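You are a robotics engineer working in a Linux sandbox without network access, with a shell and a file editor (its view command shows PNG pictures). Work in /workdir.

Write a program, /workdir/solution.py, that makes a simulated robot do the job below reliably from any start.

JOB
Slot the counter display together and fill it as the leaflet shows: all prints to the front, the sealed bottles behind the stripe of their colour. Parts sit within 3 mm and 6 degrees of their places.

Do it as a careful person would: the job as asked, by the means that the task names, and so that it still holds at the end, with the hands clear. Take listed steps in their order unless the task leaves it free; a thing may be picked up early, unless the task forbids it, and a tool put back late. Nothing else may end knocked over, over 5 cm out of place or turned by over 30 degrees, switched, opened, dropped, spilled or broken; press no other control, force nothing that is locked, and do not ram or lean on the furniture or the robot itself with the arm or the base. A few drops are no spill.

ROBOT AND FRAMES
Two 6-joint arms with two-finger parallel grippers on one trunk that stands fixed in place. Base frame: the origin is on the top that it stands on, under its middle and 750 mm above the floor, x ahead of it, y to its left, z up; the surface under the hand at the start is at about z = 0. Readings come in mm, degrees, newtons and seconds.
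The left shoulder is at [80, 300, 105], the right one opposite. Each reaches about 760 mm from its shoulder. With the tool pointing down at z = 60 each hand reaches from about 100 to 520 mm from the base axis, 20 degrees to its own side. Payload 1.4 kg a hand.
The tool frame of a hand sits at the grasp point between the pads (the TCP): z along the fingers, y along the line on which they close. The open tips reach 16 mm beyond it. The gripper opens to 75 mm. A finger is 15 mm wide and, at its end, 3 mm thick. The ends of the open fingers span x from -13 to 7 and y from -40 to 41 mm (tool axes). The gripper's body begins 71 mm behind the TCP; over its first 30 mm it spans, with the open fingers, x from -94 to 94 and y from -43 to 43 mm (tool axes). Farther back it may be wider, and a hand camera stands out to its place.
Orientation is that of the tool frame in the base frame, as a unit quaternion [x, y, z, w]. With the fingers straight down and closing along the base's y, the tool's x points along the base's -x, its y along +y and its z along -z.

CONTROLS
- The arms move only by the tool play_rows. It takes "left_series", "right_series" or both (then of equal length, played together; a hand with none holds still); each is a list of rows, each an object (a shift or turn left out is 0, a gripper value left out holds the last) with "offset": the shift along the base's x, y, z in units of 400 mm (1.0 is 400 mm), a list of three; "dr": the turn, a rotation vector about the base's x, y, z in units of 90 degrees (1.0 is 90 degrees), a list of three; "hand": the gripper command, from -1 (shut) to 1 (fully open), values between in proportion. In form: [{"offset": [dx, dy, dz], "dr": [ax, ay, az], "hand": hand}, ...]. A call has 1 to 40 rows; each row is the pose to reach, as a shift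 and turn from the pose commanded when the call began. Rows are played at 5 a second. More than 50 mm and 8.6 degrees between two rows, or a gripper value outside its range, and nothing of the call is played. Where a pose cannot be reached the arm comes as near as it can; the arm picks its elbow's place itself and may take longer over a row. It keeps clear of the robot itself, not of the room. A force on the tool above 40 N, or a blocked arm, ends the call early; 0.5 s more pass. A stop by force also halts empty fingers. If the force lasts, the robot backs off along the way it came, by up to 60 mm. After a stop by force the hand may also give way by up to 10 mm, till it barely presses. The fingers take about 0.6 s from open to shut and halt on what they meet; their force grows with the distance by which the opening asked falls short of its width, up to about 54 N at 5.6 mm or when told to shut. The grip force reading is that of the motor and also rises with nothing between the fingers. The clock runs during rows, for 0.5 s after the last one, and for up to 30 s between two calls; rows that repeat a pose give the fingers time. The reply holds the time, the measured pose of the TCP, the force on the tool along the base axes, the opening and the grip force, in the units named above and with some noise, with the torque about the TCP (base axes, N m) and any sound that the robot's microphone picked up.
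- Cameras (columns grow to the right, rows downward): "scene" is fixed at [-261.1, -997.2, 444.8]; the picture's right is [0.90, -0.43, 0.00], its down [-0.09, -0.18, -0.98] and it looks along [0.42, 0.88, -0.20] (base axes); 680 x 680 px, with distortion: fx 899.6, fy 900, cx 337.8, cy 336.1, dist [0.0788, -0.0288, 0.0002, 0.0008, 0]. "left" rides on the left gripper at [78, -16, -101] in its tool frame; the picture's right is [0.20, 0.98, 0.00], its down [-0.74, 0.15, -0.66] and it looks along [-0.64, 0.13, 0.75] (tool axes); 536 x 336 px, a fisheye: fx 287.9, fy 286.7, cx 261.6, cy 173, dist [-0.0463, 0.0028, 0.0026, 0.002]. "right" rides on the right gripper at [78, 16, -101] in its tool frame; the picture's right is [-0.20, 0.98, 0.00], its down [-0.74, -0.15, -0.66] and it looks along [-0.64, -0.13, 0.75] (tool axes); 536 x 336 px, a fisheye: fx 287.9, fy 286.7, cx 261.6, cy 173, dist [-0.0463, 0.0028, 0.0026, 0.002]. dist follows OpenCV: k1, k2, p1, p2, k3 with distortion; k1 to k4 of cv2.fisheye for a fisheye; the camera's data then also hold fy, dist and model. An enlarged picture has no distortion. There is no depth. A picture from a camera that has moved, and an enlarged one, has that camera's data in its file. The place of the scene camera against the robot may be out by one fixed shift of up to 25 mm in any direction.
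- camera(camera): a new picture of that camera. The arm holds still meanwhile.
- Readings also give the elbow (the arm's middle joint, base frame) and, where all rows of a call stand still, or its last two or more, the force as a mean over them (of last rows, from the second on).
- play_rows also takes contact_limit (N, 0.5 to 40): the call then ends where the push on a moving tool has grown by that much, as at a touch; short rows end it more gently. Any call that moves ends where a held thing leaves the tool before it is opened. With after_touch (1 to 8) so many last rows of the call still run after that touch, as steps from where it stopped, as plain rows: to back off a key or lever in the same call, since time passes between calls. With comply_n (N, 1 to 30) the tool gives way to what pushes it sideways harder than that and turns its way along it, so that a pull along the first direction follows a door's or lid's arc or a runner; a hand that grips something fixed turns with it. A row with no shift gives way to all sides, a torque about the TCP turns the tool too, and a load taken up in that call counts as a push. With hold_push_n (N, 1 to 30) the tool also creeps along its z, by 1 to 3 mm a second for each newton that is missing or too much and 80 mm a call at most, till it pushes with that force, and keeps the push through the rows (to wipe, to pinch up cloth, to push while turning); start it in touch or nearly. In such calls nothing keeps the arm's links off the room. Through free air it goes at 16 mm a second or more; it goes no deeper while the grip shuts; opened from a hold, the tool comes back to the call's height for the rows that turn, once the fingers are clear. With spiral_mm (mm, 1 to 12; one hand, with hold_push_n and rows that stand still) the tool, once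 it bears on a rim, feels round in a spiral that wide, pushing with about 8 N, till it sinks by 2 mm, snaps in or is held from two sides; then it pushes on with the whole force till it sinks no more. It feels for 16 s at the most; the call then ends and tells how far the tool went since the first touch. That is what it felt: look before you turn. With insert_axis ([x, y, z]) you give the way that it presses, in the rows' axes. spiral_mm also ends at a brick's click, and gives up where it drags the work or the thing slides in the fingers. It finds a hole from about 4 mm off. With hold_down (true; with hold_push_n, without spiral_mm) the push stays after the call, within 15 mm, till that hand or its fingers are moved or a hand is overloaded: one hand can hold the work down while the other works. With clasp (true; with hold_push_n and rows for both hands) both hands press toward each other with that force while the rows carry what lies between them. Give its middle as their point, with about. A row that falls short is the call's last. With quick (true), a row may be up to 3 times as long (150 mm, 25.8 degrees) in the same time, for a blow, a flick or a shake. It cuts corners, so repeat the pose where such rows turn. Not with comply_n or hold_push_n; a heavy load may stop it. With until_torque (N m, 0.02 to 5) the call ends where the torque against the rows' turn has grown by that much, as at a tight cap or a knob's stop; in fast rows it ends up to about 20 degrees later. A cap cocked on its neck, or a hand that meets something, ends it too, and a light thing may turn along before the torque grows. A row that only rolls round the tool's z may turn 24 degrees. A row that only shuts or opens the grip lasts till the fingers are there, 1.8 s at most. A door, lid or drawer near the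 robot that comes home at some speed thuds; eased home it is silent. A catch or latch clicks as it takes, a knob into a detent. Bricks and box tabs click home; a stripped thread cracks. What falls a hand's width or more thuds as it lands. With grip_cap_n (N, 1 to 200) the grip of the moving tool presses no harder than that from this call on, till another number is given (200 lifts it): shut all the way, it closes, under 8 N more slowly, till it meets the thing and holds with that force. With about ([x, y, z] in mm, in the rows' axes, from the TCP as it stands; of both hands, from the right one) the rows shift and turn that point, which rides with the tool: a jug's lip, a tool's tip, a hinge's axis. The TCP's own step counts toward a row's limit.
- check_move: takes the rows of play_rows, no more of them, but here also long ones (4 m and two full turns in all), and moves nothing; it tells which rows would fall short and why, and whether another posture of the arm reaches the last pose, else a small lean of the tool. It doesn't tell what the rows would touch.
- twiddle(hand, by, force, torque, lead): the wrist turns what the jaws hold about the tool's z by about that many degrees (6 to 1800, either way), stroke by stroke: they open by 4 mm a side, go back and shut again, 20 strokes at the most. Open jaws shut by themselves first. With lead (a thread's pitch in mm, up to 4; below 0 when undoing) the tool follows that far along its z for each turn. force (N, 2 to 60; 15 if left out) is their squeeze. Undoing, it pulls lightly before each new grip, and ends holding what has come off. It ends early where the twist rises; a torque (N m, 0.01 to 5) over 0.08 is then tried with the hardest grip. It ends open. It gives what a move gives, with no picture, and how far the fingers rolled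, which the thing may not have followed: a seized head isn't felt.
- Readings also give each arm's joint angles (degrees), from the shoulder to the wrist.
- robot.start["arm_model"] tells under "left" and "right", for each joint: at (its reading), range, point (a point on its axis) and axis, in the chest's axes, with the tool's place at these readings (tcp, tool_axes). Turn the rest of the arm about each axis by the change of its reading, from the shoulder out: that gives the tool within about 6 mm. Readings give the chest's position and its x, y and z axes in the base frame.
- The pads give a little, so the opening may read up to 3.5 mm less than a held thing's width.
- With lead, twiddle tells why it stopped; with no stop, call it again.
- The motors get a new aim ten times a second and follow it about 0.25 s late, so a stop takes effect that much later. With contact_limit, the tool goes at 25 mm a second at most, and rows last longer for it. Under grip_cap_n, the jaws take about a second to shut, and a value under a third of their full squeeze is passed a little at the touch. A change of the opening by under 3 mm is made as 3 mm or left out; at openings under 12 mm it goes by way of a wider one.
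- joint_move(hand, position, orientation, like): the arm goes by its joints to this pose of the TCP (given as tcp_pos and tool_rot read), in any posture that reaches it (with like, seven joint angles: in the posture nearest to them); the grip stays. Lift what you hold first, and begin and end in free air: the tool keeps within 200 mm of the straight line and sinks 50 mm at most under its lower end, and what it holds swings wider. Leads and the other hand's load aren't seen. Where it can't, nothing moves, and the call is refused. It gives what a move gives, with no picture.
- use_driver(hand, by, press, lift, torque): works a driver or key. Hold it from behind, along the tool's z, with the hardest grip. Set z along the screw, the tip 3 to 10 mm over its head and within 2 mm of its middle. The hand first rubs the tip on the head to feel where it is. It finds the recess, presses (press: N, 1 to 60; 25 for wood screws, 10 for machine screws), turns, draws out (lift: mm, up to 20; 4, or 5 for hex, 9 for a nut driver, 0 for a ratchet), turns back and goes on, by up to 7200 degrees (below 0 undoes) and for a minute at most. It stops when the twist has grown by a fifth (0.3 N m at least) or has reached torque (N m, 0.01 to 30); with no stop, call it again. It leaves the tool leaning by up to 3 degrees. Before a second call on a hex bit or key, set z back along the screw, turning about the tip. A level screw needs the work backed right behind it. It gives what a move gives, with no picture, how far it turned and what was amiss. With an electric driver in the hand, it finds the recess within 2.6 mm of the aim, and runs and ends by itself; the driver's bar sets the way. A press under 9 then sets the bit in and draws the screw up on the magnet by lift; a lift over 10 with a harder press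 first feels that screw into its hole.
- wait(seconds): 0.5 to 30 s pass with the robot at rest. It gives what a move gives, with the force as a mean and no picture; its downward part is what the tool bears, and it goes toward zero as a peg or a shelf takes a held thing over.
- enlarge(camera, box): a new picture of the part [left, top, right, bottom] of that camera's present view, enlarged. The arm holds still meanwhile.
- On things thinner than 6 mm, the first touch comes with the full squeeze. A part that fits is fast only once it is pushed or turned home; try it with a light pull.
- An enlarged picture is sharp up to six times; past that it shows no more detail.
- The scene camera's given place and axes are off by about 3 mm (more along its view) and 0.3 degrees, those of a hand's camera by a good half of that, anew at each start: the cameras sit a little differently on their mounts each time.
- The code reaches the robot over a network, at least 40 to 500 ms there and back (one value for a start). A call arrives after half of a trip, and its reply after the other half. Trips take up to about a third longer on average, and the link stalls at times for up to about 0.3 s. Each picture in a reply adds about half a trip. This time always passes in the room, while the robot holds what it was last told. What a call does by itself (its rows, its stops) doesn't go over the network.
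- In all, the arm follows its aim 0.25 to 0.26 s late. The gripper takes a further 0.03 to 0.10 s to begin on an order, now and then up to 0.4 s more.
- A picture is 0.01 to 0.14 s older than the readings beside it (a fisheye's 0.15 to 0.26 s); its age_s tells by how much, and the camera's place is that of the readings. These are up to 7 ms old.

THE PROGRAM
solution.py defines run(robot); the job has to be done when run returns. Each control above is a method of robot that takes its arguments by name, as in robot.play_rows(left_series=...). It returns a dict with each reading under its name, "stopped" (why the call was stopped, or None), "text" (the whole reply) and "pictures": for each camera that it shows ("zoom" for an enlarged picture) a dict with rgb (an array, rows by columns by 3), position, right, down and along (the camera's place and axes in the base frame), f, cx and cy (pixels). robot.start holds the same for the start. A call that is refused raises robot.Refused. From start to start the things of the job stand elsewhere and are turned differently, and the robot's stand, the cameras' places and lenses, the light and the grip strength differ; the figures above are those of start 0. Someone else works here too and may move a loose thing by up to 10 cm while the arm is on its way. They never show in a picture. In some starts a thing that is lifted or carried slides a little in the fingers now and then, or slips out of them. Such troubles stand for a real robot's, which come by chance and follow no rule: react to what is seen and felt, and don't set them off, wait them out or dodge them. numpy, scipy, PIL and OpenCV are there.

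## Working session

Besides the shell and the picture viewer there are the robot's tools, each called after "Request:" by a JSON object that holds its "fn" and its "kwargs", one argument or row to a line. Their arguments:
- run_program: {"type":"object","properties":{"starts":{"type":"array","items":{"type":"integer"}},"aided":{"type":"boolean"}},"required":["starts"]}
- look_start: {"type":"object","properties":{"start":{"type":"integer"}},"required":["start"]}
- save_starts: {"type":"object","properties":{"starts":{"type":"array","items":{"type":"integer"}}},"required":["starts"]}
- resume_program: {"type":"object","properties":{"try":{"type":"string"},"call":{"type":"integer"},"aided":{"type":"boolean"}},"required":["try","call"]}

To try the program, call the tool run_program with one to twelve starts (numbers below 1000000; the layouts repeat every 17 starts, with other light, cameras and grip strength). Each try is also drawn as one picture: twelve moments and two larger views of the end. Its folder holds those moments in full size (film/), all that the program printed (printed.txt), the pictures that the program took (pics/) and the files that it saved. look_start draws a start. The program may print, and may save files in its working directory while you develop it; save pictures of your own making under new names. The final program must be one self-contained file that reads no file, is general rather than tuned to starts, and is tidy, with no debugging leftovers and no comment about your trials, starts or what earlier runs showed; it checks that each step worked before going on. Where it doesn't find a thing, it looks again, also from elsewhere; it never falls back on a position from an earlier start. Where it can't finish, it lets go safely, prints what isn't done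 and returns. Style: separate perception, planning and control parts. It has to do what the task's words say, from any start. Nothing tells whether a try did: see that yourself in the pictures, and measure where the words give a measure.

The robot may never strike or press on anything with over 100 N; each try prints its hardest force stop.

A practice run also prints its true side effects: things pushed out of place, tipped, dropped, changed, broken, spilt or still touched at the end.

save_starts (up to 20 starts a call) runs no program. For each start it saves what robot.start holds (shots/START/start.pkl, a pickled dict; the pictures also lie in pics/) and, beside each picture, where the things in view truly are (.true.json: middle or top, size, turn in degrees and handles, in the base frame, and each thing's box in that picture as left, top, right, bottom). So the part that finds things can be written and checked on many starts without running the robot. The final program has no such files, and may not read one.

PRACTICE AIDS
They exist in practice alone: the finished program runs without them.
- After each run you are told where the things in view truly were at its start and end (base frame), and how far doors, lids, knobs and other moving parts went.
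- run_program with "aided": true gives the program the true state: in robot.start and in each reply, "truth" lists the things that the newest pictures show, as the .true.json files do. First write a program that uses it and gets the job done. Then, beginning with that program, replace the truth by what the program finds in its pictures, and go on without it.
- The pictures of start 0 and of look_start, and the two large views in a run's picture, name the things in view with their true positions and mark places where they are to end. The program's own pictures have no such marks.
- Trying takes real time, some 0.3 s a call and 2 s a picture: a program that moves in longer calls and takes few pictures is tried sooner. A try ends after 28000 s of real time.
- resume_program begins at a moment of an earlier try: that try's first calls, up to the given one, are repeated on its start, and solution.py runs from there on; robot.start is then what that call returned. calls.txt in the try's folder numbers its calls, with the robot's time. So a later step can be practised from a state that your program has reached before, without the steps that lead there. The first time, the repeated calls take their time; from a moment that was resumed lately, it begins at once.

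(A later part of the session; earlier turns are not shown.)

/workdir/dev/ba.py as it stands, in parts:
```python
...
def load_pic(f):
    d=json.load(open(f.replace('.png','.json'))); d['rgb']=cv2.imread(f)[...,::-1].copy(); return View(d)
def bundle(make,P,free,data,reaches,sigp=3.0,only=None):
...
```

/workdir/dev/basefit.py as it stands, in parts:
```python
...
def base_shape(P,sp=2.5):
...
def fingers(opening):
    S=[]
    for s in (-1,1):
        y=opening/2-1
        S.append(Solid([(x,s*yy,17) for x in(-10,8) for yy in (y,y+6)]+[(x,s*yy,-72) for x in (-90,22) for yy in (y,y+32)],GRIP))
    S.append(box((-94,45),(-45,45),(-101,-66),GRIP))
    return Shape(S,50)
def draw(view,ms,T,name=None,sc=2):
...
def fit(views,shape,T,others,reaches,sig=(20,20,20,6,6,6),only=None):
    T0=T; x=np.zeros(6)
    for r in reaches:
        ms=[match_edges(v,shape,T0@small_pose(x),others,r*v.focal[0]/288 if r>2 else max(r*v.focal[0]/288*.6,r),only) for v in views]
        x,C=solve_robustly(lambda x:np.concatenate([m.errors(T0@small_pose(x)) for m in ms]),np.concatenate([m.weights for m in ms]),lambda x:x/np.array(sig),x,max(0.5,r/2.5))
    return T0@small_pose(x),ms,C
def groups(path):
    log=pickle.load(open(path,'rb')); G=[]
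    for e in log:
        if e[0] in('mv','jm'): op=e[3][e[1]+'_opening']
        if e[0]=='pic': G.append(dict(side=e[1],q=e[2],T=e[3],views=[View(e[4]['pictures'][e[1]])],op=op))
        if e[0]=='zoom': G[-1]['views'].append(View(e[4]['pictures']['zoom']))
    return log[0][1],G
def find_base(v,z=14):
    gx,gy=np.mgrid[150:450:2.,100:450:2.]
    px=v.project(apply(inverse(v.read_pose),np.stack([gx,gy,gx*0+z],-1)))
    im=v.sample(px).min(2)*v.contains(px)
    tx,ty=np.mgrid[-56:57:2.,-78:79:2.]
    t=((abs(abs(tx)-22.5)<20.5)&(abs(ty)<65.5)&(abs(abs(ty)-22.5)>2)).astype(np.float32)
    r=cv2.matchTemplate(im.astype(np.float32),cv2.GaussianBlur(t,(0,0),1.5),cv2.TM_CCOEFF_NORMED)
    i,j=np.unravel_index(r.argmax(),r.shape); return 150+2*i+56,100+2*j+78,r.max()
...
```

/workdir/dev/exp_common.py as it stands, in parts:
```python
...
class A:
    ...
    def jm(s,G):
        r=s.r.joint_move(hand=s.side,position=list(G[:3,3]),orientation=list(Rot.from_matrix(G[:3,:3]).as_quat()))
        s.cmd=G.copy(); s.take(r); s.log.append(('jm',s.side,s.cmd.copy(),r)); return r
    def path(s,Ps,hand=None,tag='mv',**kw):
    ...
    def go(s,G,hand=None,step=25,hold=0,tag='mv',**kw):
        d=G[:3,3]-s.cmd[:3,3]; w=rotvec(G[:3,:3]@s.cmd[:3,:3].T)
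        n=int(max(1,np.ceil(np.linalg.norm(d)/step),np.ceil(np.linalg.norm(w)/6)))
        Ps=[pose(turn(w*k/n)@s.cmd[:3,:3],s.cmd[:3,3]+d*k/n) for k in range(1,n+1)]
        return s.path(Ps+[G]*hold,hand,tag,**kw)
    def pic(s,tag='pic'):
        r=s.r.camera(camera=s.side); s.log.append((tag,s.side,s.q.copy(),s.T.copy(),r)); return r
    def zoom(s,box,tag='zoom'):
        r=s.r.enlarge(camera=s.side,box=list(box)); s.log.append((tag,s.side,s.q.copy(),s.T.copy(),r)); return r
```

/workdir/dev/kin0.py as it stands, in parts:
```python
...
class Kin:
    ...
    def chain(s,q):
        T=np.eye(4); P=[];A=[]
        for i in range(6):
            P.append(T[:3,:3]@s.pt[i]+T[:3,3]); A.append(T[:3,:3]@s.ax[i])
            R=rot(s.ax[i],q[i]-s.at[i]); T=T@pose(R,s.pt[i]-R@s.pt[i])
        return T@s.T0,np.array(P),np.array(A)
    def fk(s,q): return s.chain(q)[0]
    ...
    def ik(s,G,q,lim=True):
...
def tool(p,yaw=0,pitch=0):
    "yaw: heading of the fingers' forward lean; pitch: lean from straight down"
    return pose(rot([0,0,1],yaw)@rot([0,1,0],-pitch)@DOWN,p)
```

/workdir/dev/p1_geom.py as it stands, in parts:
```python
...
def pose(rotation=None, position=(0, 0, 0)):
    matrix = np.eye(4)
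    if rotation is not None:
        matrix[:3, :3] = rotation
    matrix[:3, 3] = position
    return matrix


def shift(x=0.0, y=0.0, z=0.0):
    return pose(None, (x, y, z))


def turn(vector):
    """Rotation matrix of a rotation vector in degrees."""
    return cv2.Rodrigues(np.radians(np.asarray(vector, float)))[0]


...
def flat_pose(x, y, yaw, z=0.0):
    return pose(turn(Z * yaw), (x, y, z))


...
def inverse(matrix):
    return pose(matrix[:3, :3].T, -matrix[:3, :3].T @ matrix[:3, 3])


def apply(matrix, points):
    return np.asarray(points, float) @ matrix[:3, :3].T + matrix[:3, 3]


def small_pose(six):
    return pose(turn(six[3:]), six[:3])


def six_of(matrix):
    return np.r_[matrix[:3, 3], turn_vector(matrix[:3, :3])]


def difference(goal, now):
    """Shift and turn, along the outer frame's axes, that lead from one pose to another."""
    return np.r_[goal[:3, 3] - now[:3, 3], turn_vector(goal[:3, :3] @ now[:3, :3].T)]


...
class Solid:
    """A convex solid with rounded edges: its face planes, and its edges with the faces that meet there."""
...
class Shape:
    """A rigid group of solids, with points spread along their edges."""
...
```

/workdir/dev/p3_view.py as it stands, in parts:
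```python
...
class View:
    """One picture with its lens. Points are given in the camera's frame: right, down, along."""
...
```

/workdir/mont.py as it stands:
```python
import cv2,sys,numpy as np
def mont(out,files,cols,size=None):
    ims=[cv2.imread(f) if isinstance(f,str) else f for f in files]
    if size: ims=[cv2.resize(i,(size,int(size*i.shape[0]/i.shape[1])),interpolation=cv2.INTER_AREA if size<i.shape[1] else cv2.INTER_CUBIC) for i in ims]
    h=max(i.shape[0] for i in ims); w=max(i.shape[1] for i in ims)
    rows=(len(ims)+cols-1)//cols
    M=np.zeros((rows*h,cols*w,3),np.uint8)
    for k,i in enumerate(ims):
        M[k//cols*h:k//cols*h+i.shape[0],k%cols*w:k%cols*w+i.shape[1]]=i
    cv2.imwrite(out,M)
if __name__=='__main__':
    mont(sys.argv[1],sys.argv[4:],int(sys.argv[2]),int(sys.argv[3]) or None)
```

View /workdir/v/a.png

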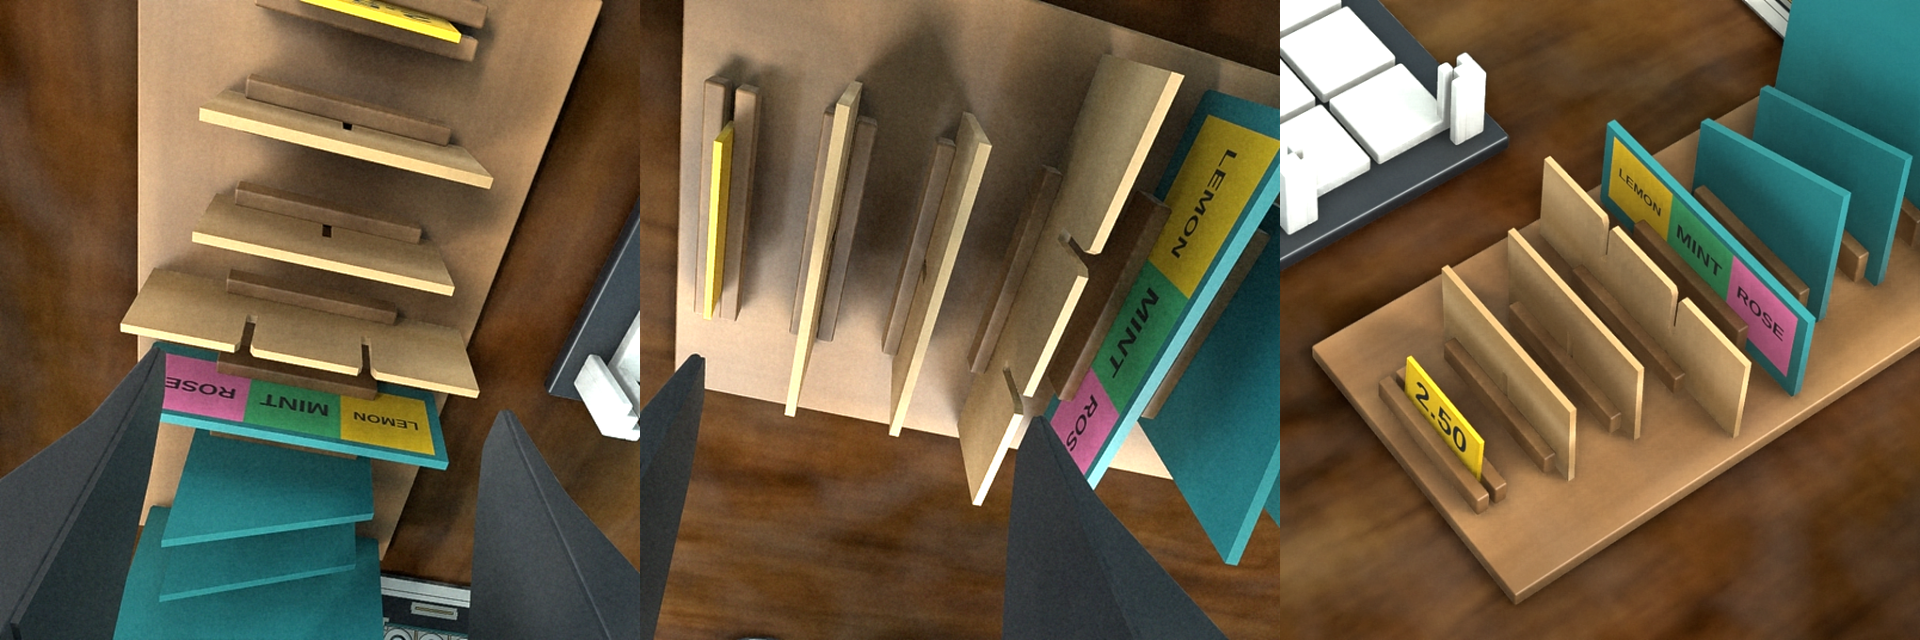

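```bash
cd /workdir; cat > dev/rackfit.py <<'EOF'
exec(open('/workdir/dev/ba.py').read().split("if __name__")[0])
KRAFT=(135,110,75); TEAL=(20,85,90); RACK=(115,85,62); RAIL=(75,55,38); YELLOW=(170,145,20); GREEN=(35,115,70); PINK=(140,70,115); PAPER=(170,172,175)
R0=dict(x0=-140,x1=140,y=70,pz=8,rr=1.0,rw=6,gap=1,rl=35,h0=18,h1=26,low=52,sw=3.8,sd=25,ch=2,ins=4,insz=5,insb=12,t0=2,t1=-3,t2=-3,t7=2,s0=0,s1=0,s2=0,s7=0,sg0=142,sg1=181,sg2=134,sgi=4)
def prism(outline,t,c,y0=None):
    ys=(-t/2,t/2) if y0 is None else y0
    return Solid([(x,y,z) for x,z in outline for y in ys],c)
def rect(x0,x1,z0,z1): return [(x0,z0),(x1,z0),(x1,z1),(x0,z1)]
def boards(g):
    w=g.sw/2
    tick=[prism(rect(-25,25,0,32),2,YELLOW)]
    short=[prism(rect(-43,43,g.sd,50),3,KRAFT),prism(rect(-43,-w,0,g.sd),3,KRAFT),prism(rect(w,43,0,g.sd),3,KRAFT)]
    z=50-g.sd
    lng=[prism(rect(-65.5,65.5,0,z),3,KRAFT),prism([(-22.5+w,z),(22.5-w,z),(22.5-w,50-g.ch),(22.5-w-g.ch,50),(-22.5+w+g.ch,50),(-22.5+w,50-g.ch)],3,KRAFT)]
    for s in(-1,1): lng.append(prism([(s*(22.5+w),z),(s*65.5,z),(s*65.5,50),(s*(22.5+w+g.ch),50),(s*(22.5+w),50-g.ch)],3,KRAFT))
    a=64.5-g.ins
    front=[prism(rect(-64.5,64.5,0,52),4,TEAL)]+[prism(rect(x0,x1,g.insb,52-g.insz),0,c,(-2.05,-1.9)) for x0,x1,c in((-a,-a/3,YELLOW),(-a/3,a/3,GREEN),(a/3,a,PINK))]
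    side=[prism([(-42,0),(42,0),(42,85),(-42,g.low)],4,TEAL)]
    a=64.5-g.sgi
    sign=[prism(rect(-64.5,64.5,0,185),4,TEAL),prism(rect(-a,a,g.sg0,g.sg1),0,PAPER,(-2.05,-1.9)),prism(rect(-a,a,g.sg2,g.sg0),0,YELLOW,(-2.05,-1.9))]
    return [tick,short,short,lng,front,side,side,sign]
def rack_shape(P,sp=3):
    g=type('P',(),P); S=[box((g.x0,g.x1),(-g.y,g.y),(0,g.pz),RACK,g.rr)]
    for k,(b,t) in enumerate(zip(boards(g),(2,3,3,3,4,4,4,4))):
        x=-119+34*k
        for s in(-1,1): S.append(box((x+s*(t+g.gap)/2,x+s*((t+g.gap)/2+g.rw)),(-g.rl,g.rl),(g.pz,g.h0 if k<4 else g.h1),RAIL,g.rr))
        T=pose(turn(Y*P.get(f't{k}',0))@turn(Z*-90),(x+P.get(f's{k}',0),0,8))
        for so in b: S.append(Solid(apply(T,so.corners),so.colour))
    return Shape(S,sp)
if __name__=='__main__':
    data=[]; S=rack_shape(R0)
    for run,off in (('005_start2',(0,0,2)),):
        st,G=groups(f'/workdir/runs/{run}/log.pkl')
        for k in (12,13,14,15,16):
            g=G[k]; v=g['views'][0]; oth=[(fingers(g['op']),inverse(v.read_pose)@g['T'])]
            T,ms,C=fit(g['views'][:1],S,inverse(v.read_pose)@shift(352+off[0],90+off[1],off[2]),oth,(8,6,4,3,2),sig=(5,5,5,2,2,2))
            data.append(dict(views=g['views'],T=T,others=oth))
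    fs=sorted(glob.glob('/workdir/runs/003_start2/pics/*zoom.png')); vs=[load_pic(fs[i]) for i in (9,10)]
    T,ms,C=fit(vs,S,inverse(vs[0].read_pose)@flat_pose(352-18.5+.6,90-1.3,.19,19.6-6),[],(3,2.5,2,2),sig=(20,20,20,.3,.3,.3))
    data.append(dict(views=vs,T=T,others=[]))
    free=[k for k in R0 if k not in('pz',)]
    P=bundle(rack_shape,R0,free,data,(12,10,8,7,6,5,4,3,2,2))
    pickle.dump((P,[d['T'] for d in data]),open('/workdir/dev/rackP.pkl','wb'))
    for n,(i,j) in enumerate(((0,1),(-1,0),(-1,1))): draw(data[i]['views'][j],data[i]['ms'][j:j+1],[data[i]['T']],f'/workdir/v/f{n}.png',1.27 if i>=0 else 1)
    for d in data: print(six_of(d['views'][0].read_pose@d['T']))
EOF
time OMP_NUM_THREADS=1 python3 dev/rackfit.py; python3 mont.py v/a.png 3 0 v/f0.png v/f1.png v/f2.png
```

```text
Traceback (most recent call last):
  File "/workdir/dev/rackfit.py", line 1, in <module>
    exec(open('/workdir/dev/ba.py').read().split("if __name__")[0])
    ~~~~^^^^^^^^^^^^^^^^^^^^^^^^^^^^^^^^^^^^^^^^^^^^^^^^^^^^^^^^^^^
  File "<string>", line 1
    exec(open('/workdir/dev/basefit.py').read().split("
                                                      ^
SyntaxError: unterminated string literal (detected at line 1)

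real	0m0.066s
user	0m0.044s
sys	0m0.018s
[ WARN:0@0.061] global loadsave.cpp:275 findDecoder imread_('v/f2.png'): can't open/read file: check file path/integrity
Traceback (most recent call last):
  File "/workdir/mont.py", line 12, in <module>
    mont(sys.argv[1],sys.argv[4:],int(sys.argv[2]),int(sys.argv[3]) or None)
    ~~~~^^^^^^^^^^^^^^^^^^^^^^^^^^^^^^^^^^^^^^^^^^^^^^^^^^^^^^^^^^^^^^^^^^^^
  File "/workdir/mont.py", line 5, in mont
    h=max(i.shape[0] for i in ims); w=max(i.shape[1] for i in ims)
  File "/workdir/mont.py", line 5, in <genexpr>
    h=max(i.shape[0] for i in ims); w=max(i.shape[1] for i in ims)
          ^^^^^^^
AttributeError: 'NoneType' object has no attribute 'shape'
```

View /workdir/v/a.png

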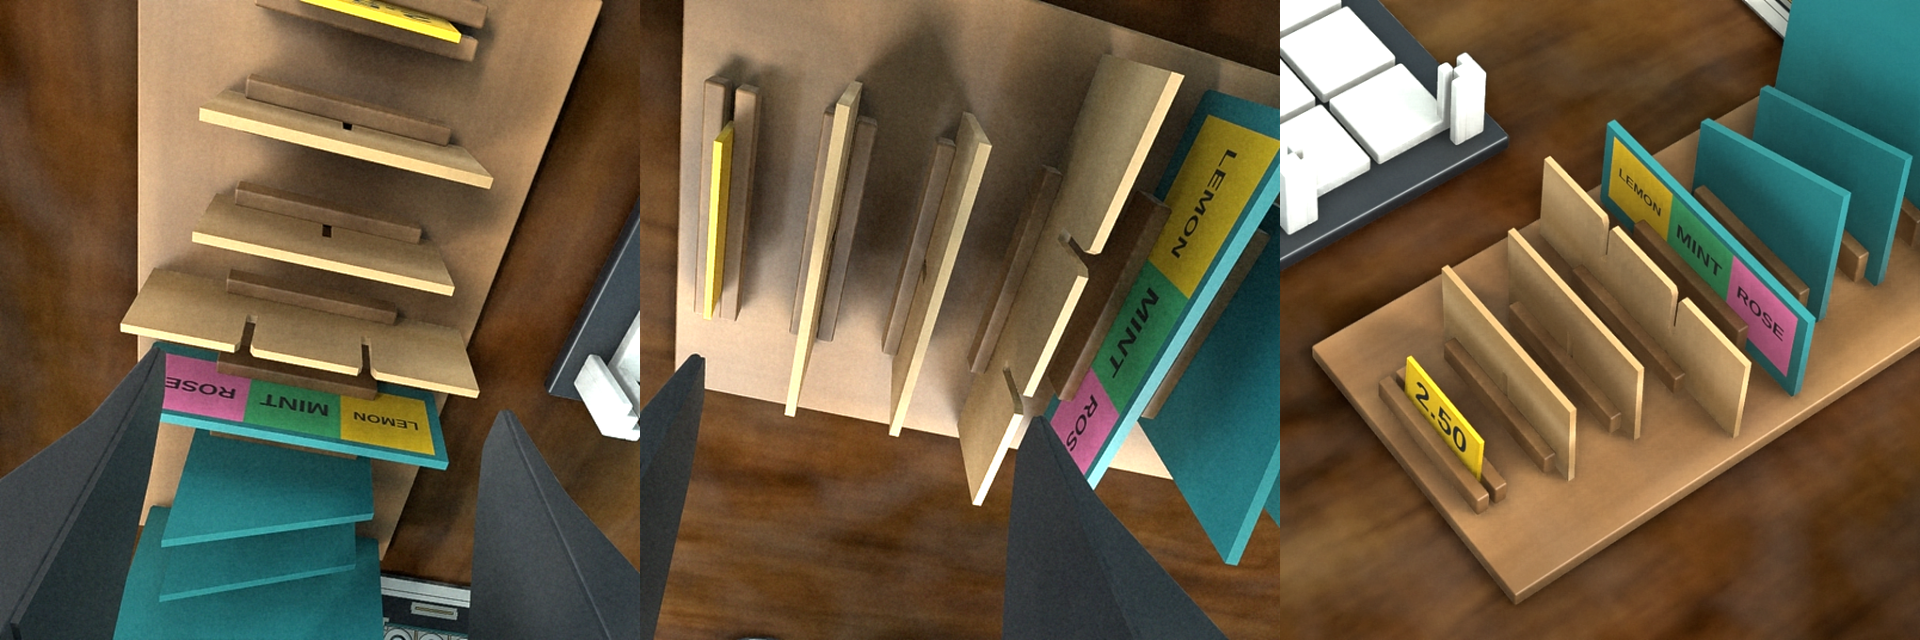

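```bash
cd /workdir/dev; sed -i '1s/.*/from basefit import */' ba.py; sed -i '1s/.*/from ba import */' rackfit.py; export OMP_NUM_THREADS=1; time python3 rackfit.py && cd .. && python3 mont.py v/a.png 3 600 v/f0.png v/f1.png v/f2.png
```

```text
[0.3  0.36 0.36 0.36 0.31 0.57]
{'x0': -135.54, 'x1': 135.05, 'y': 72.17, 'pz': 8.0, 'rr': 1.29, 'rw': 6.5, 'gap': 0.37, 'rl': 34.73, 'h0': 19.35, 'h1': 26.05, 'low': 52.49, 'sw': 3.84, 'sd': 25.0, 'ch': 2.39, 'ins': 5.38, 'insz': 3.32, 'insb': 8.63, 't0': 2.0, 't1': -3.0, 't2': -3.0, 't7': 2.0, 's0': -0.01, 's1': 0.0, 's2': 0.0, 's7': -0.46, 'sg0': 141.3, 'sg1': 182.35, 'sg2': 134.0, 'sgi': 5.8}
[350.77  85.11   3.93  -0.66  -0.31  -0.64]
[349.78  84.19   4.5   -0.79  -0.08  -0.58]
[351.17  86.51   4.1   -1.12  -0.    -0.71]
[353.52  88.97   3.16  -1.25  -0.16  -0.41]
[354.78  91.11   2.25  -0.84  -0.74  -0.36]
[335.54  90.42  11.63   0.11  -0.03   0.25]
real	0m51.569s
user	0m49.240s
sys	0m2.305s
```

```bash
cd /workdir/dev; cat > kfit.py <<'EOF'
from rackfit import *
import kin0
P,Ts=pickle.load(open('baseP.pkl','rb')); RP,RT=pickle.load(open('rackP.pkl','rb')); S=rack_shape(RP)
def torques(K,q):
    T,Pt,A=K.chain(q)
    ms=[(1,.5*(Pt[1]+Pt[2]),1.4),(2,.5*(Pt[2]+Pt[3]),1.0),(3,Pt[4],.45),(4,Pt[5],.4),(5,apply(T,(-10,0,-95)),.65)]
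    return np.array([sum(np.cross((c-Pt[i])/1000,[0,0,-9.8*m])@A[i] for l,c,m in ms if l>=i) for i in range(6)])
def model(K,x,q,read):
    d=x[:6].copy(); d[1:5]+=x[12:16]*torques(K,q)[1:5]
    return K.fk(q+d)@inverse(K.fk(q))@read@small_pose(x[6:12])
def fitk(K,obs,sig):
    def res(x): return np.concatenate([difference(T,model(K,x,q,r))/[.5,.5,.5,.15,.15,.15] for q,r,T in obs]+[x/sig])
    x=least_squares(res,np.zeros(len(sig))).x
    return x,np.array([difference(T,model(K,x,q,r)) for q,r,T in obs])
for n,run in enumerate(('005_start2','005_start4')):
    st,G=groups(f'/workdir/runs/{run}/log.pkl'); K=kin0.Kin(st,'left')
    obs=[(G[k]['q'],G[k]['views'][0].read_pose,shift(293,290,6)@inverse(Ts[8*n+i])) for i,k in enumerate((0,1,2,3,6,7,8,10))]
    sig=np.r_[[2]*6,[1.7]*3,[.2]*3,[.3,.3,1,1]]
    x,r=fitk(K,obs,sig)
    for k in (12,13,14,15,16):
        g=G[k]; v=g['views'][0]; oth=[(fingers(g['op']),inverse(v.read_pose)@g['T'])]
        C=model(K,x,g['q'],v.read_pose)
        T,ms,_=fit(g['views'][:1],S,inverse(C)@shift(352,90,0),oth,(8,6,4,3),sig=(5,5,5,2,2,2))
        T,ms,_=fit(g['views'],S,T,oth,(3,2,2),sig=(5,5,5,2,2,2))
        obs.append((g['q'],v.read_pose,shift(352,90,0)@inverse(T))); print('pred err',difference(obs[-1][2],C))
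    for s in (np.r_[sig[:12],[1e-4]*4],sig):
        x,r=fitk(K,obs,s); print(x); print(r if s is sig else r.std(0))
    print(np.array([torques(K,o[0]) for o in obs])[[0,3,5,12]])
EOF
OMP_NUM_THREADS=1 python3 kfit.py
```

```text
pred err [-2.07 -0.54 -1.85  0.84 -0.57  0.08]
pred err [-1.73  0.18 -2.91  0.96 -0.76  0.01]
pred err [-1.    0.15 -0.42  0.72 -0.44  0.16]
pred err [-2.41 -2.54  1.35  0.99 -0.36 -0.1 ]
pred err [-0.99 -2.53  1.28  0.75  0.18 -0.14]
[-0.09 -0.07  0.03  0.34  0.12  0.46  0.27  0.88  4.54  0.35 -0.01 -0.03  0.    0.    0.    0.  ]
[0.73 0.81 0.88 0.47 0.19 0.14]
[-0.09 -0.58 -0.03  0.41  0.08  0.45  0.38  0.42  4.93  0.51  0.02 -0.01  0.08 -0.02  0.5   0.95]
[[ 0.8   0.28  0.4  -0.31  0.09  0.04]
 [ 0.83  1.09  0.62 -0.43  0.09 -0.03]
 [ 0.48  1.3   0.74 -0.26  0.01  0.06]
 [ 0.92 -0.12 -0.11 -0.6  -0.16 -0.22]
 [-0.01  1.28 -0.67 -0.34 -0.02  0.11]
 [-1.53  0.67  0.09 -0.13 -0.43  0.24]
 [ 0.51  0.76 -0.69 -0.18  0.09  0.05]
 [ 0.72 -0.57  0.98 -0.52  0.02 -0.25]
 [-0.66 -0.45 -0.59  0.42 -0.3   0.08]
 [-0.74  0.47 -1.65  0.55 -0.44  0.02]
 [-0.17  0.88 -0.47  0.45 -0.38  0.17]
 [-1.29 -1.33  1.08  0.58 -0.4  -0.11]
 [-0.01 -0.51  0.34  0.06  0.   -0.14]]
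[[ 0.    3.97  4.85 -0.06  0.   -0.  ]
 [ 0.    5.02  4.87 -0.04 -0.05 -0.  ]
 [ 0.    3.81  5.05  0.13 -0.21  0.  ]
 [ 0.    7.85  5.31  0.4   0.1  -0.  ]]
pred err [-3.69 -4.28 -1.7   0.08 -0.96  0.07]
pred err [-3.31 -5.07 -2.02  0.15 -0.87  0.06]
pred err [-3.68 -3.86 -0.95 -0.23 -0.68  0.16]
pred err [-3.39 -3.71  0.05 -0.03 -0.77 -0.11]
pred err [-1.34 -2.99  0.43  0.48 -0.57  0.09]
[ 1.38 -2.03  2.02 -2.15  2.58  3.33  0.93  1.65 -0.72  0.11 -0.08 -0.12  0.    0.    0.    0.  ]
[0.66 2.08 1.4  0.31 0.19 0.15]
[ 1.37 -3.02  1.8  -1.94  2.59  3.31  0.9   1.05  0.18  0.26 -0.08 -0.12  0.15  0.    0.15  0.77]
[[ 0.35  1.79  0.91 -0.16  0.26  0.04]
 [-0.29  2.05  0.22 -0.24  0.15  0.01]
 [ 0.14  0.9   0.26 -0.21  0.1   0.06]
 [-0.7   3.81 -0.16 -0.68  0.17 -0.26]
 [-0.28  2.13  0.58 -0.19  0.18  0.19]
 [-2.25  0.7   0.5  -0.07 -0.38  0.17]
 [-0.06  0.69  1.02 -0.18  0.35  0.05]
 [ 0.01  2.53  0.79 -0.44  0.31 -0.31]
 [-1.18 -1.92 -1.06  0.02 -0.46  0.06]
 [-0.99 -2.71 -1.29  0.08 -0.38  0.05]
 [-1.68 -2.18 -1.11 -0.15 -0.41  0.16]
 [-1.64 -1.37 -0.34 -0.01 -0.49 -0.12]
 [-0.81 -0.24 -0.22  0.15 -0.37  0.1 ]]
[[ 0.    3.93  4.85 -0.05  0.   -0.  ]
 [ 0.    5.    4.85 -0.05 -0.05 -0.  ]
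 [ 0.    3.84  5.05  0.13 -0.21  0.  ]
 [ 0.    7.81  5.32  0.41  0.09 -0.  ]]
```

```bash
cd /workdir; cat > dev/e3.py <<'EOF'
def run(robot):
    log=[('start',robot.start)]
    L=A(robot,'left',log)
    cy=290 if robot.start['left_tcp_pos'][1]>450 else 240
    L.go(pose(L.cmd[:3,:3],L.cmd[:3,3]+[0,0,50]))
    L.go(tool((250,300,160),0,0))
    L.jm(tool((260,cy,160)))
    rng=np.random.default_rng(0)
    def shot(): L.zoom((160,0,360,200))
    for G in (tool((290,cy-10,105),0),tool((270,cy,105),-90)):
        L.go(G,hand=-.9); L.pic()
        if G[0,3]>280:
          for ax,ds in ((1,(6,8,7,6,4,2,0,-3,-2,0,2)),(0,(6,4,2,0,-3,0))):
            for d in ds:
                P=G.copy(); P[ax,3]+=d; L.go(P,tag='step'); shot()
        for k in range(6):
            d=rng.uniform(-1.5,1.5,3)*[1,1,0]; a=rng.uniform(-.5,.5)
            P=pose(turn([0,0,a])@G[:3,:3],G[:3,3]+d)
            q=L.kin.ik(P,L.q)[0]
            L.path([L.kin.fk(q+np.array([1.6,-1.6,-1.6,1.6,1.6,2.5])*f) for f in (1,1,.6,.3,0,0)],tag='pat'); shot()
        for k in range(3):
            P=P.copy(); P[2,3]-=4; L.go(P,tag='down'); shot()
    pickle.dump(log,open('log.pkl','wb'))
EOF
cat dev/kin0.py dev/exp_common.py dev/e3.py > solution.py
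```

```text
(no output)
```

Request:
{"fn": "run_program", "kwargs": {
  "starts": [4,1,8]
}}

```text
start 4: the program ran to its end; ended at 52 s after 77 calls; force stops 0; side effects: none; picture: runs/006_start4/film.png
truly, at the start (base frame, mm): price ticket middle [234.0, 90.0, 24.0], turned -90.0 degrees; short divider middle [266.0, 90.0, 33.0], turned -90.0 degrees; short divider middle [300.0, 90.0, 33.0], turned -90.0 degrees; long divider middle [335.0, 90.0, 33.0], turned -90.0 degrees; striped front board middle [369.0, 90.0, 34.0], turned -90.0 degrees; sloped side board middle [403.0, 90.0, 51.0], turned -90.0 degrees; sloped side board middle [437.0, 90.0, 51.0], turned -90.0 degrees; tall sign board middle [474.0, 90.0, 101.0], turned -90.0 degrees; sealed lemon spray middle [398.0, 518.0, 64.0], turned 0.0 degrees; sealed mint spray middle [266.0, 518.0, 64.0], turned 50.0 degrees; sealed rose spray middle [382.0, 439.0, 64.0], turned 167.0 degrees; sealed lemon spray middle [266.0, 452.0, 64.0], turned 150.0 degrees; sealed mint spray middle [457.0, 459.0, 60.0], turned 95.0 degrees; sealed rose spray middle [332.0, 518.0, 64.0], turned -110.0 degrees; dust cap middle [395.0, -198.0, 112.0], turned 40.0 degrees; black spray button middle [395.0, -198.0, 113.0], slid to -0.0 (shut 0.0, open 6.0)
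truly, at the end (base frame, mm): price ticket middle [234.0, 90.0, 24.0], turned -90.0 degrees; short divider middle [266.0, 90.0, 33.0], turned -90.0 degrees; short divider middle [300.0, 90.0, 33.0], turned -90.0 degrees; long divider middle [335.0, 90.0, 33.0], turned -90.0 degrees; striped front board middle [369.0, 90.0, 34.0], turned -90.0 degrees; sloped side board middle [403.0, 90.0, 51.0], turned -90.0 degrees; sloped side board middle [437.0, 90.0, 51.0], turned -90.0 degrees; tall sign board middle [474.0, 90.0, 101.0], turned -90.0 degrees; sealed lemon spray middle [398.0, 518.0, 64.0], turned 0.0 degrees; sealed mint spray middle [266.0, 518.0, 64.0], turned 50.0 degrees; sealed rose spray middle [382.0, 439.0, 64.0], turned 167.0 degrees; sealed lemon spray middle [266.0, 452.0, 64.0], turned 150.0 degrees; sealed mint spray middle [457.0, 459.0, 60.0], turned 95.0 degrees; sealed rose spray middle [332.0, 518.0, 64.0], turned -110.0 degrees; display base middle [283.0, 290.0, 26.0], turned -90.0 degrees; dust cap middle [395.0, -198.0, 112.0], turned 40.0 degrees
truly, parts that move: black spray button slides from 0 (shut) to 6 (open) mm: -0 at the start, -0 to -0 on the way, -0 at the end

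start 1: the program ran to its end; ended at 83 s after 77 calls; force stops 0; side effects: none; picture: runs/006_start1/film.png
truly, at the start (base frame, mm): price ticket middle [234.0, 40.0, 24.0], turned -90.0 degrees; short divider middle [266.0, 40.0, 33.0], turned -90.0 degrees; short divider middle [300.0, 40.0, 33.0], turned -90.0 degrees; long divider middle [335.0, 40.0, 33.0], turned -90.0 degrees; striped front board middle [369.0, 40.0, 34.0], turned -90.0 degrees; sloped side board middle [403.0, 40.0, 51.0], turned -90.0 degrees; sloped side board middle [437.0, 40.0, 51.0], turned -90.0 degrees; tall sign board middle [474.0, 40.0, 101.0], turned -90.0 degrees; sealed lemon spray middle [413.0, 478.0, 64.0], turned -5.0 degrees; sealed mint spray middle [282.0, 489.0, 64.0], turned 45.0 degrees; sealed rose spray middle [396.0, 405.0, 64.0], turned 89.0 degrees; sealed lemon spray middle [322.0, 411.0, 64.0], turned -25.0 degrees; sealed mint spray middle [411.0, 326.0, 60.0], turned 114.0 degrees; sealed rose spray middle [348.0, 483.0, 64.0], turned -115.0 degrees; dust cap middle [395.0, -248.0, 112.0], turned 40.0 degrees; black spray button middle [395.0, -248.0, 113.0], slid to -0.0 (shut 0.0, open 6.0)
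truly, at the end (base frame, mm): price ticket middle [234.0, 40.0, 24.0], turned -90.0 degrees; short divider middle [266.0, 40.0, 33.0], turned -90.0 degrees; short divider middle [300.0, 40.0, 33.0], turned -90.0 degrees; long divider middle [335.0, 40.0, 33.0], turned -90.0 degrees; striped front board middle [369.0, 40.0, 34.0], turned -90.0 degrees; sloped side board middle [403.0, 40.0, 51.0], turned -90.0 degrees; sloped side board middle [437.0, 40.0, 51.0], turned -90.0 degrees; tall sign board middle [474.0, 40.0, 101.0], turned -90.0 degrees; sealed lemon spray middle [413.0, 478.0, 64.0], turned -5.0 degrees; sealed mint spray middle [282.0, 489.0, 64.0], turned 45.0 degrees; sealed rose spray middle [396.0, 405.0, 64.0], turned 89.0 degrees; sealed lemon spray middle [322.0, 411.0, 64.0], turned -25.0 degrees; sealed mint spray middle [411.0, 326.0, 60.0], turned 114.0 degrees; sealed rose spray middle [348.0, 483.0, 64.0], turned -115.0 degrees; display base middle [283.0, 240.0, 26.0], turned -90.0 degrees; dust cap middle [395.0, -248.0, 112.0], turned 40.0 degrees
truly, parts that move: black spray button slides from 0 (shut) to 6 (open) mm: -0 at the start, -0 to -0 on the way, -0 at the end

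start 8: the program ran to its end; ended at 68 s after 77 calls; force stops 0; side effects: none; picture: runs/006_start8/film.png
truly, at the start (base frame, mm): price ticket middle [234.0, 40.0, 24.0], turned -90.0 degrees; short divider middle [266.0, 40.0, 33.0], turned -90.0 degrees; short divider middle [300.0, 40.0, 33.0], turned -90.0 degrees; long divider middle [335.0, 40.0, 33.0], turned -90.0 degrees; striped front board middle [369.0, 40.0, 34.0], turned -90.0 degrees; sloped side board middle [403.0, 40.0, 51.0], turned -90.0 degrees; sloped side board middle [437.0, 40.0, 51.0], turned -90.0 degrees; tall sign board middle [474.0, 40.0, 101.0], turned -90.0 degrees; sealed lemon spray middle [372.0, 463.0, 64.0], turned 0.0 degrees; sealed mint spray middle [240.0, 462.0, 64.0], turned 50.0 degrees; sealed rose spray middle [306.0, 397.0, 64.0], turned 100.0 degrees; sealed lemon spray middle [240.0, 396.0, 64.0], turned 150.0 degrees; sealed mint spray middle [461.0, 337.0, 60.0], turned 129.0 degrees; sealed rose spray middle [306.0, 463.0, 64.0], turned -110.0 degrees; dust cap middle [395.0, -248.0, 112.0], turned 40.0 degrees; black spray button middle [395.0, -248.0, 113.0], slid to -0.0 (shut 0.0, open 6.0)
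truly, at the end (base frame, mm): price ticket middle [234.0, 40.0, 24.0], turned -90.0 degrees; short divider middle [266.0, 40.0, 33.0], turned -90.0 degrees; short divider middle [300.0, 40.0, 33.0], turned -90.0 degrees; long divider middle [335.0, 40.0, 33.0], turned -90.0 degrees; striped front board middle [369.0, 40.0, 34.0], turned -90.0 degrees; sloped side board middle [403.0, 40.0, 51.0], turned -90.0 degrees; sloped side board middle [437.0, 40.0, 51.0], turned -90.0 degrees; tall sign board middle [474.0, 40.0, 101.0], turned -90.0 degrees; sealed lemon spray middle [372.0, 463.0, 64.0], turned 0.0 degrees; sealed mint spray middle [240.0, 462.0, 64.0], turned 50.0 degrees; sealed rose spray middle [306.0, 397.0, 64.0], turned 100.0 degrees; sealed lemon spray middle [240.0, 396.0, 64.0], turned 150.0 degrees; sealed mint spray middle [461.0, 337.0, 60.0], turned 129.0 degrees; sealed rose spray middle [306.0, 463.0, 64.0], turned -110.0 degrees; display base middle [283.0, 240.0, 26.0], turned -90.0 degrees; dust cap middle [395.0, -248.0, 112.0], turned 40.0 degrees
truly, parts that move: black spray button slides from 0 (shut) to 6 (open) mm: -0 at the start, -0 to -0 on the way, -0 at the end
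```

```bash
cd /workdir; ls -la --time-style=full-iso runs/006_*/log.pkl; cd dev; cat > t4.py <<'EOF'
from ba import *
import kin0
P,_=pickle.load(open('baseP.pkl','rb')); B=base_shape(P)
for run in sys.argv[1:]:
    log=pickle.load(open(f'/workdir/runs/{run}/log.pkl','rb')); K=kin0.Kin(log[0][1],'left'); print(run)
    for e in log[1:]:
        if e[0]=='pic':
            v=View(e[4]['pictures']['left']); H=inverse(e[3])@v.read_pose; oth=[(fingers(4),inverse(H))]
            x,y,s=find_base(v); T,ms,C=fit([v],B,inverse(v.read_pose)@shift(x,y,6),oth,(10,8,6,4,3)); W=v.read_pose@T; first=None
            q0=e[2]
        elif e[0]=='zoom':
            v=View(e[4]['pictures']['zoom']); T,ms,C=fit([v],B,inverse(v.read_pose)@W,oth,(4,3,2,2,2))
            W=v.read_pose@T
            if first is None: first=W
            true=first@inverse(T)@inverse(H); read=v.read_pose@inverse(H)
            print('%5s'%tag,'cmd',cmd[:3,3],'true-cmd',difference(true,cmd),'true-read',difference(true,read))
        else: tag,cmd=e[0],e[2]
EOF
OMP_NUM_THREADS=1 python3 t4.py 006_start4 006_start1
```

```text
-rw-r--r-- 1 agent agent 33827260 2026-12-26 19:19:37.365681450 +0000 runs/006_start1/log.pkl
-rw-r--r-- 1 agent agent 33827079 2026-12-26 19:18:51.061683529 +0000 runs/006_start4/log.pkl
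-rw-r--r-- 1 agent agent 33830107 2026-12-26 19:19:05.605682876 +0000 runs/006_start8/log.pkl
006_start4
 step cmd [290. 286. 105.] true-cmd [ 0.38 -1.86  3.71 -0.43 -0.5   0.37] true-read [ 0.  0.  0.  0. -0. -0.]
 step cmd [290. 288. 105.] true-cmd [ 0.45 -2.48  3.28 -0.46 -0.39  0.51] true-read [ 0.08  0.26 -0.21 -0.04  0.02 -0.  ]
 step cmd [290. 287. 105.] true-cmd [ 0.41 -1.48  3.24 -0.45 -0.39  0.52] true-read [ 0.04  0.27 -0.24 -0.03  0.02  0.01]
 step cmd [290. 286. 105.] true-cmd [ 0.41 -0.46  2.93 -0.45 -0.3   0.51] true-read [-0.18  0.49 -0.02 -0.09  0.07  0.29]
 step cmd [290. 284. 105.] true-cmd [ 0.46  1.57  2.86 -0.43 -0.31  0.38] true-read [ 0.01  1.51 -0.12 -0.03  0.02  0.26]
 step cmd [290. 282. 105.] true-cmd [ 0.32  1.93  2.9  -0.42 -0.29  0.06] true-read [0.11 1.54 0.14 0.01 0.03 0.24]
 step cmd [290. 280. 105.] true-cmd [ 0.05  1.69  2.71 -0.39 -0.28 -0.05] true-read [ 0.2   1.4   0.11  0.02 -0.01  0.24]
 step cmd [290. 277. 105.] true-cmd [ 0.21  2.24  2.69 -0.43 -0.37 -0.07] true-read [-0.07  1.21  0.19 -0.01 -0.03  0.25]
 step cmd [290. 278. 105.] true-cmd [ 0.19  1.23  2.65 -0.43 -0.36 -0.08] true-read [ 0.01  1.2   0.17 -0.01 -0.03  0.25]
 step cmd [290. 280. 105.] true-cmd [ 0.18 -0.78  2.65 -0.42 -0.36 -0.08] true-read [-0.03  0.49  0.28  0.   -0.04  0.08]
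 step cmd [290. 282. 105.] true-cmd [ 0.24 -2.1   2.59 -0.41 -0.35  0.02] true-read [-0.22 -0.01  0.02 -0.   -0.02 -0.  ]
 step cmd [296. 280. 105.] true-cmd [-4.36 -0.4  -0.75 -0.3   0.53 -0.01] true-read [-0.2   0.24 -0.34  0.06 -0.03  0.06]
 step cmd [294. 280. 105.] true-cmd [-2.3  -0.37 -0.69 -0.32  0.53 -0.02] true-read [-0.09  0.28 -0.32  0.04 -0.01  0.07]
 step cmd [292. 280. 105.] true-cmd [-0.3  -0.38 -0.69 -0.31  0.53 -0.02] true-read [-0.02  0.55 -0.33  0.05  0.    0.13]
 step cmd [290. 280. 105.] true-cmd [ 1.67 -0.36 -0.52 -0.32  0.48 -0.01] true-read [ 0.05  0.7  -0.33  0.04  0.01  0.15]
 step cmd [287. 280. 105.] true-cmd [ 2.7  -0.13  0.33 -0.34  0.17 -0.  ] true-read [ 0.86  1.12  0.21  0.04 -0.07  0.21]
 step cmd [290. 280. 105.] true-cmd [-1.02 -0.02  0.07 -0.34  0.26 -0.01] true-read [-0.08  0.74 -0.    0.03 -0.02  0.15]
  pat cmd [290.41 279.31 105.  ] true-cmd [ 1.24  0.4   3.82  0.54 -0.68  0.42] true-read [-0.07  0.17  0.07  0.09 -0.11  0.04]
  pat cmd [290.94 281.24 105.  ] true-cmd [ 1.08 -0.09  4.48  0.35 -0.87  0.37] true-read [-0.15  0.48  0.21  0.06 -0.11  0.03]
  pat cmd [290.13 281.31 105.  ] true-cmd [ 1.47  0.23  3.95  0.37 -0.83  0.34] true-read [ 0.16  0.23  0.12  0.1  -0.09  0.04]
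  pat cmd [291.07 278.6  105.  ] true-cmd [ 0.64 -0.47  4.08  0.58 -0.87  0.24] true-read [ 0.03  0.26  0.22  0.09 -0.15  0.05]
  pat cmd [291.09 280.12 105.  ] true-cmd [ 1.22 -0.38  4.06  0.68 -0.69  0.24] true-read [ 0.49  0.08  1.04  0.07 -0.25  0.03]
  pat cmd [288.58 278.87 105.  ] true-cmd [ 1.15 -0.4   4.23  0.4  -0.66  0.4 ] true-read [ 0.03  0.44  0.25  0.09 -0.12  0.03]
 down cmd [288.58 278.87 101.  ] true-cmd [ 0.44 -0.45  4.49  0.41 -0.62  0.4 ] true-read [-0.19  0.18  0.29  0.1  -0.13  0.03]
 down cmd [288.58 278.87  97.  ] true-cmd [ 0.1  -0.57  3.73  0.43 -0.48  0.4 ] true-read [-0.54 -0.05  0.17  0.11 -0.1   0.04]
 down cmd [288.58 278.87  93.  ] true-cmd [ 1.1  -0.74  5.38  0.37 -0.76  0.4 ] true-read [-0.15 -0.15  0.71  0.08 -0.14  0.05]
  pat cmd [270.35 289.65 105.  ] true-cmd [ 0.24 -0.85  2.95  0.31 -0.54  0.2 ] true-read [ 0.  0.  0. -0.  0.  0.]
  pat cmd [270.56 290.45 105.  ] true-cmd [ 0.72 -0.04  3.99  0.23 -0.65  0.39] true-read [ 0.12 -0.12 -0.01  0.01  0.02 -0.01]
  pat cmd [268.91 290.66 105.  ] true-cmd [ 0.9  -0.21  3.77  0.27 -0.86  0.31] true-read [ 0.19 -0.02  0.18 -0.    0.02  0.  ]
  pat cmd [269.96 291.17 105.  ] true-cmd [ 0.43 -0.36  3.73  0.29 -0.75  0.19] true-read [ 0.14 -0.25  0.07  0.01  0.02 -0.02]
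  pat cmd [270.21 289.47 105.  ] true-cmd [ 0.41 -0.56  3.21  0.47 -0.53  0.4 ] true-read [ 0.04 -0.16  0.09 -0.    0.01 -0.01]
  pat cmd [269.67 291.17 105.  ] true-cmd [ 0.44 -0.32  3.27  0.32 -1.    0.27] true-read [ 0.24 -0.04  0.04 -0.03  0.    0.01]
 down cmd [269.67 291.17 101.  ] true-cmd [ 0.2  -0.43  3.81  0.34 -0.99  0.27] true-read [-0.04 -0.16  0.11 -0.03 -0.01  0.03]
 down cmd [269.67 291.17  97.  ] true-cmd [ 0.39 -0.55  3.55  0.34 -0.93  0.23] true-read [-0.2  -0.17  0.05 -0.03 -0.    0.04]
 down cmd [269.67 291.17  93.  ] true-cmd [ 0.35 -0.69  3.22  0.34 -0.93  0.21] true-read [-0.56 -0.62  0.14 -0.03  0.    0.01]
006_start1
 step cmd [290. 236. 105.] true-cmd [ 0.87 -2.95  1.22 -0.26 -0.4   0.19] true-read [ 0. -0. -0.  0.  0. -0.]
 step cmd [290. 238. 105.] true-cmd [ 1.16 -3.43  1.17 -0.26 -0.4   0.35] true-read [ 0.07 -0.14 -0.12 -0.03 -0.03  0.  ]
 step cmd [290. 237. 105.] true-cmd [ 1.14 -2.38  1.12 -0.26 -0.37  0.36] true-read [ 0.19  0.03 -0.05 -0.02 -0.02  0.04]
 step cmd [290. 236. 105.] true-cmd [ 1.12 -1.34  1.08 -0.26 -0.37  0.36] true-read [ 0.18  0.07 -0.08 -0.03 -0.02  0.03]
 step cmd [290. 234. 105.] true-cmd [ 1.1   0.65  1.04 -0.25 -0.36  0.37] true-read [ 0.66  1.34 -0.07 -0.01 -0.05  0.24]
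 step cmd [290. 232. 105.] true-cmd [ 0.98  2.04  1.04 -0.25 -0.35  0.37] true-read [ 0.52  1.46 -0.08 -0.02 -0.04  0.26]
 step cmd [290. 230. 105.] true-cmd [ 0.79  3.12  0.57 -0.22 -0.25  0.31] true-read [ 0.76  1.42 -0.25  0.01 -0.07  0.28]
 step cmd [290. 227. 105.] true-cmd [ 0.14  3.16 -0.31 -0.17 -0.01  0.2 ] true-read [ 0.78  1.52 -0.04  0.01 -0.06  0.26]
 step cmd [290. 228. 105.] true-cmd [ 0.18  2.12 -0.29 -0.17 -0.03  0.2 ] true-read [ 0.72  1.21 -0.13  0.01 -0.07  0.21]
 step cmd [290. 230. 105.] true-cmd [ 0.24  0.12 -0.26 -0.18 -0.02  0.19] true-read [ 0.49  0.86 -0.12 -0.01 -0.05  0.11]
 step cmd [290. 232. 105.] true-cmd [ 0.26 -1.84 -0.25 -0.17 -0.02  0.19] true-read [ 0.32  0.37 -0.12 -0.01 -0.05  0.02]
 step cmd [296. 230. 105.] true-cmd [-0.38 -1.05 -0.04 -0.18 -0.05  0.19] true-read [ 0.48  0.3   0.1  -0.02 -0.09  0.06]
 step cmd [294. 230. 105.] true-cmd [ 1.66 -1.04 -0.   -0.18 -0.06  0.19] true-read [ 0.33  0.22  0.06 -0.   -0.04  0.03]
 step cmd [292. 230. 105.] true-cmd [ 3.61 -1.01 -0.03 -0.17 -0.07  0.2 ] true-read [ 0.39  0.48 -0.05 -0.   -0.05  0.07]
 step cmd [290. 230. 105.] true-cmd [ 3.24 -0.42 -1.82 -0.06  0.43  0.21] true-read [ 0.59  0.88  0.02 -0.01  0.    0.1 ]
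 step cmd [287. 230. 105.] true-cmd [ 3.34  0.25 -1.78 -0.05  0.42  0.21] true-read [ 0.63  0.5  -0.07  0.02  0.03  0.1 ]
 step cmd [290. 230. 105.] true-cmd [ 0.31  0.29 -1.73 -0.06  0.42  0.21] true-read [0.65 0.5  0.   0.01 0.   0.09]
  pat cmd [290.41 229.31 105.  ] true-cmd [ 1.   -1.08  2.56  0.68 -0.71  0.27] true-read [0.13 0.1  0.03 0.12 0.03 0.  ]
  pat cmd [290.94 231.24 105.  ] true-cmd [ 0.61  0.42  2.92  0.48 -0.74  0.12] true-read [ 0.54  0.38 -0.13  0.15 -0.01 -0.  ]
  pat cmd [290.13 231.31 105.  ] true-cmd [ 0.17 -0.25  3.92  0.53 -0.58  0.26] true-read [ 0.21  0.44 -0.04  0.13 -0.01 -0.  ]
  pat cmd [291.07 228.6  105.  ] true-cmd [ 1.78  0.29  3.01  0.47 -0.73  0.35] true-read [ 0.19  0.56  0.08  0.14 -0.02  0.01]
  pat cmd [291.09 230.12 105.  ] true-cmd [ 1.34 -0.38  3.57  0.54 -0.7   0.3 ] true-read [ 0.46  0.44 -0.04  0.15 -0.01  0.01]
  pat cmd [288.58 228.87 105.  ] true-cmd [ 1.55  0.78  3.99  0.48 -0.95  0.36] true-read [ 0.21  0.54  0.04  0.14 -0.01  0.01]
 down cmd [288.58 228.87 101.  ] true-cmd [ 1.44  0.97  4.35  0.49 -0.92  0.36] true-read [0.43 0.82 0.02 0.15 0.01 0.01]
 down cmd [288.58 228.87  97.  ] true-cmd [ 0.78  1.88  4.27  0.52 -0.81  0.32] true-read [ 0.29  0.63 -0.08  0.14 -0.02  0.01]
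 down cmd [288.58 228.87  93.  ] true-cmd [ 2.95  1.45  3.68  0.5  -0.94  0.34] true-read [ 0.22  0.67  0.05  0.17 -0.01  0.03]
  pat cmd [270.35 239.65 105.  ] true-cmd [-0.1   0.03  4.56  0.03 -0.76  0.12] true-read [ 0. -0.  0.  0. -0.  0.]
  pat cmd [270.56 240.45 105.  ] true-cmd [ 0.08 -0.37  3.48  0.08 -0.52  0.12] true-read [-0.33 -0.13  0.2  -0.02 -0.04  0.01]
  pat cmd [268.91 240.66 105.  ] true-cmd [-0.85  0.9   3.84  0.   -0.69  0.15] true-read [-0.31 -0.08  0.17  0.   -0.02 -0.01]
  pat cmd [269.96 241.17 105.  ] true-cmd [-0.14  0.38  2.75  0.02 -0.48  0.04] true-read [-0.25 -0.14 -0.07 -0.02 -0.07  0.02]
  pat cmd [270.21 239.47 105.  ] true-cmd [ 0.51  0.27  4.04  0.03 -0.76  0.14] true-read [ 0.   -0.02  0.03 -0.03  0.01  0.01]
  pat cmd [269.67 241.17 105.  ] true-cmd [-0.79 -0.83  4.71 -0.1  -0.9   0.23] true-read [-0.08  0.02  0.07 -0.03 -0.01 -0.01]
 down cmd [269.67 241.17 101.  ] true-cmd [-1.07 -0.45  4.36 -0.08 -0.85  0.25] true-read [-0.24 -0.06 -0.02 -0.03 -0.04 -0.  ]
 down cmd [269.67 241.17  97.  ] true-cmd [-0.25 -0.72  3.66 -0.04 -0.83  0.27] true-read [-0.1  -0.04 -0.01  0.   -0.03  0.01]
 down cmd [269.67 241.17  93.  ] true-cmd [-0.36 -0.5   3.04 -0.06 -0.83  0.27] true-read [-0.04  0.22 -0.06  0.   -0.03  0.  ]
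```

```bash
cd /workdir; cat > dev/e4.py <<'EOF'
def run(robot):
    log=[('start',robot.start)]
    R=A(robot,'right',log)
    pic=robot.start['pictures']['scene']
    def shot():
        P=R.T[:3,3]+R.T[:3,:3]@[0,0,-60]
        d=P-pic['position']; u=np.array([pic['cx']+pic['f']*(d@pic['right'])/(d@pic['along']),pic['cy']+pic['f']*(d@pic['down'])/(d@pic['along'])])
        r=robot.enlarge(camera='scene',box=[int(u[0]-125),int(u[1]-125),int(u[0]+125),int(u[1]+125)]); log.append(('scene',R.T.copy(),r))
    R.go(pose(R.cmd[:3,:3],R.cmd[:3,3]+[0,0,30]))
    p=np.array([240,-400,150]); d=p-pic['position']; az=np.degrees(np.arctan2(d[1],d[0]))
    for yaw,hand in ((az,-.9),(az-90,-.9),(az-135,-.9),(az,0)):
        R.go(tool(p,yaw),hand=hand,hold=3); shot()
    R.go(tool((250,-380,250),-40,80),hand=-.9,hold=3); shot()
    R.go(tool((200,-480,230),-75,75),hand=-.9,hold=3); shot()
    pickle.dump(log,open('log.pkl','wb'))
EOF
cat dev/kin0.py dev/exp_common.py dev/e4.py > solution.py
```

```text
(no output)
```

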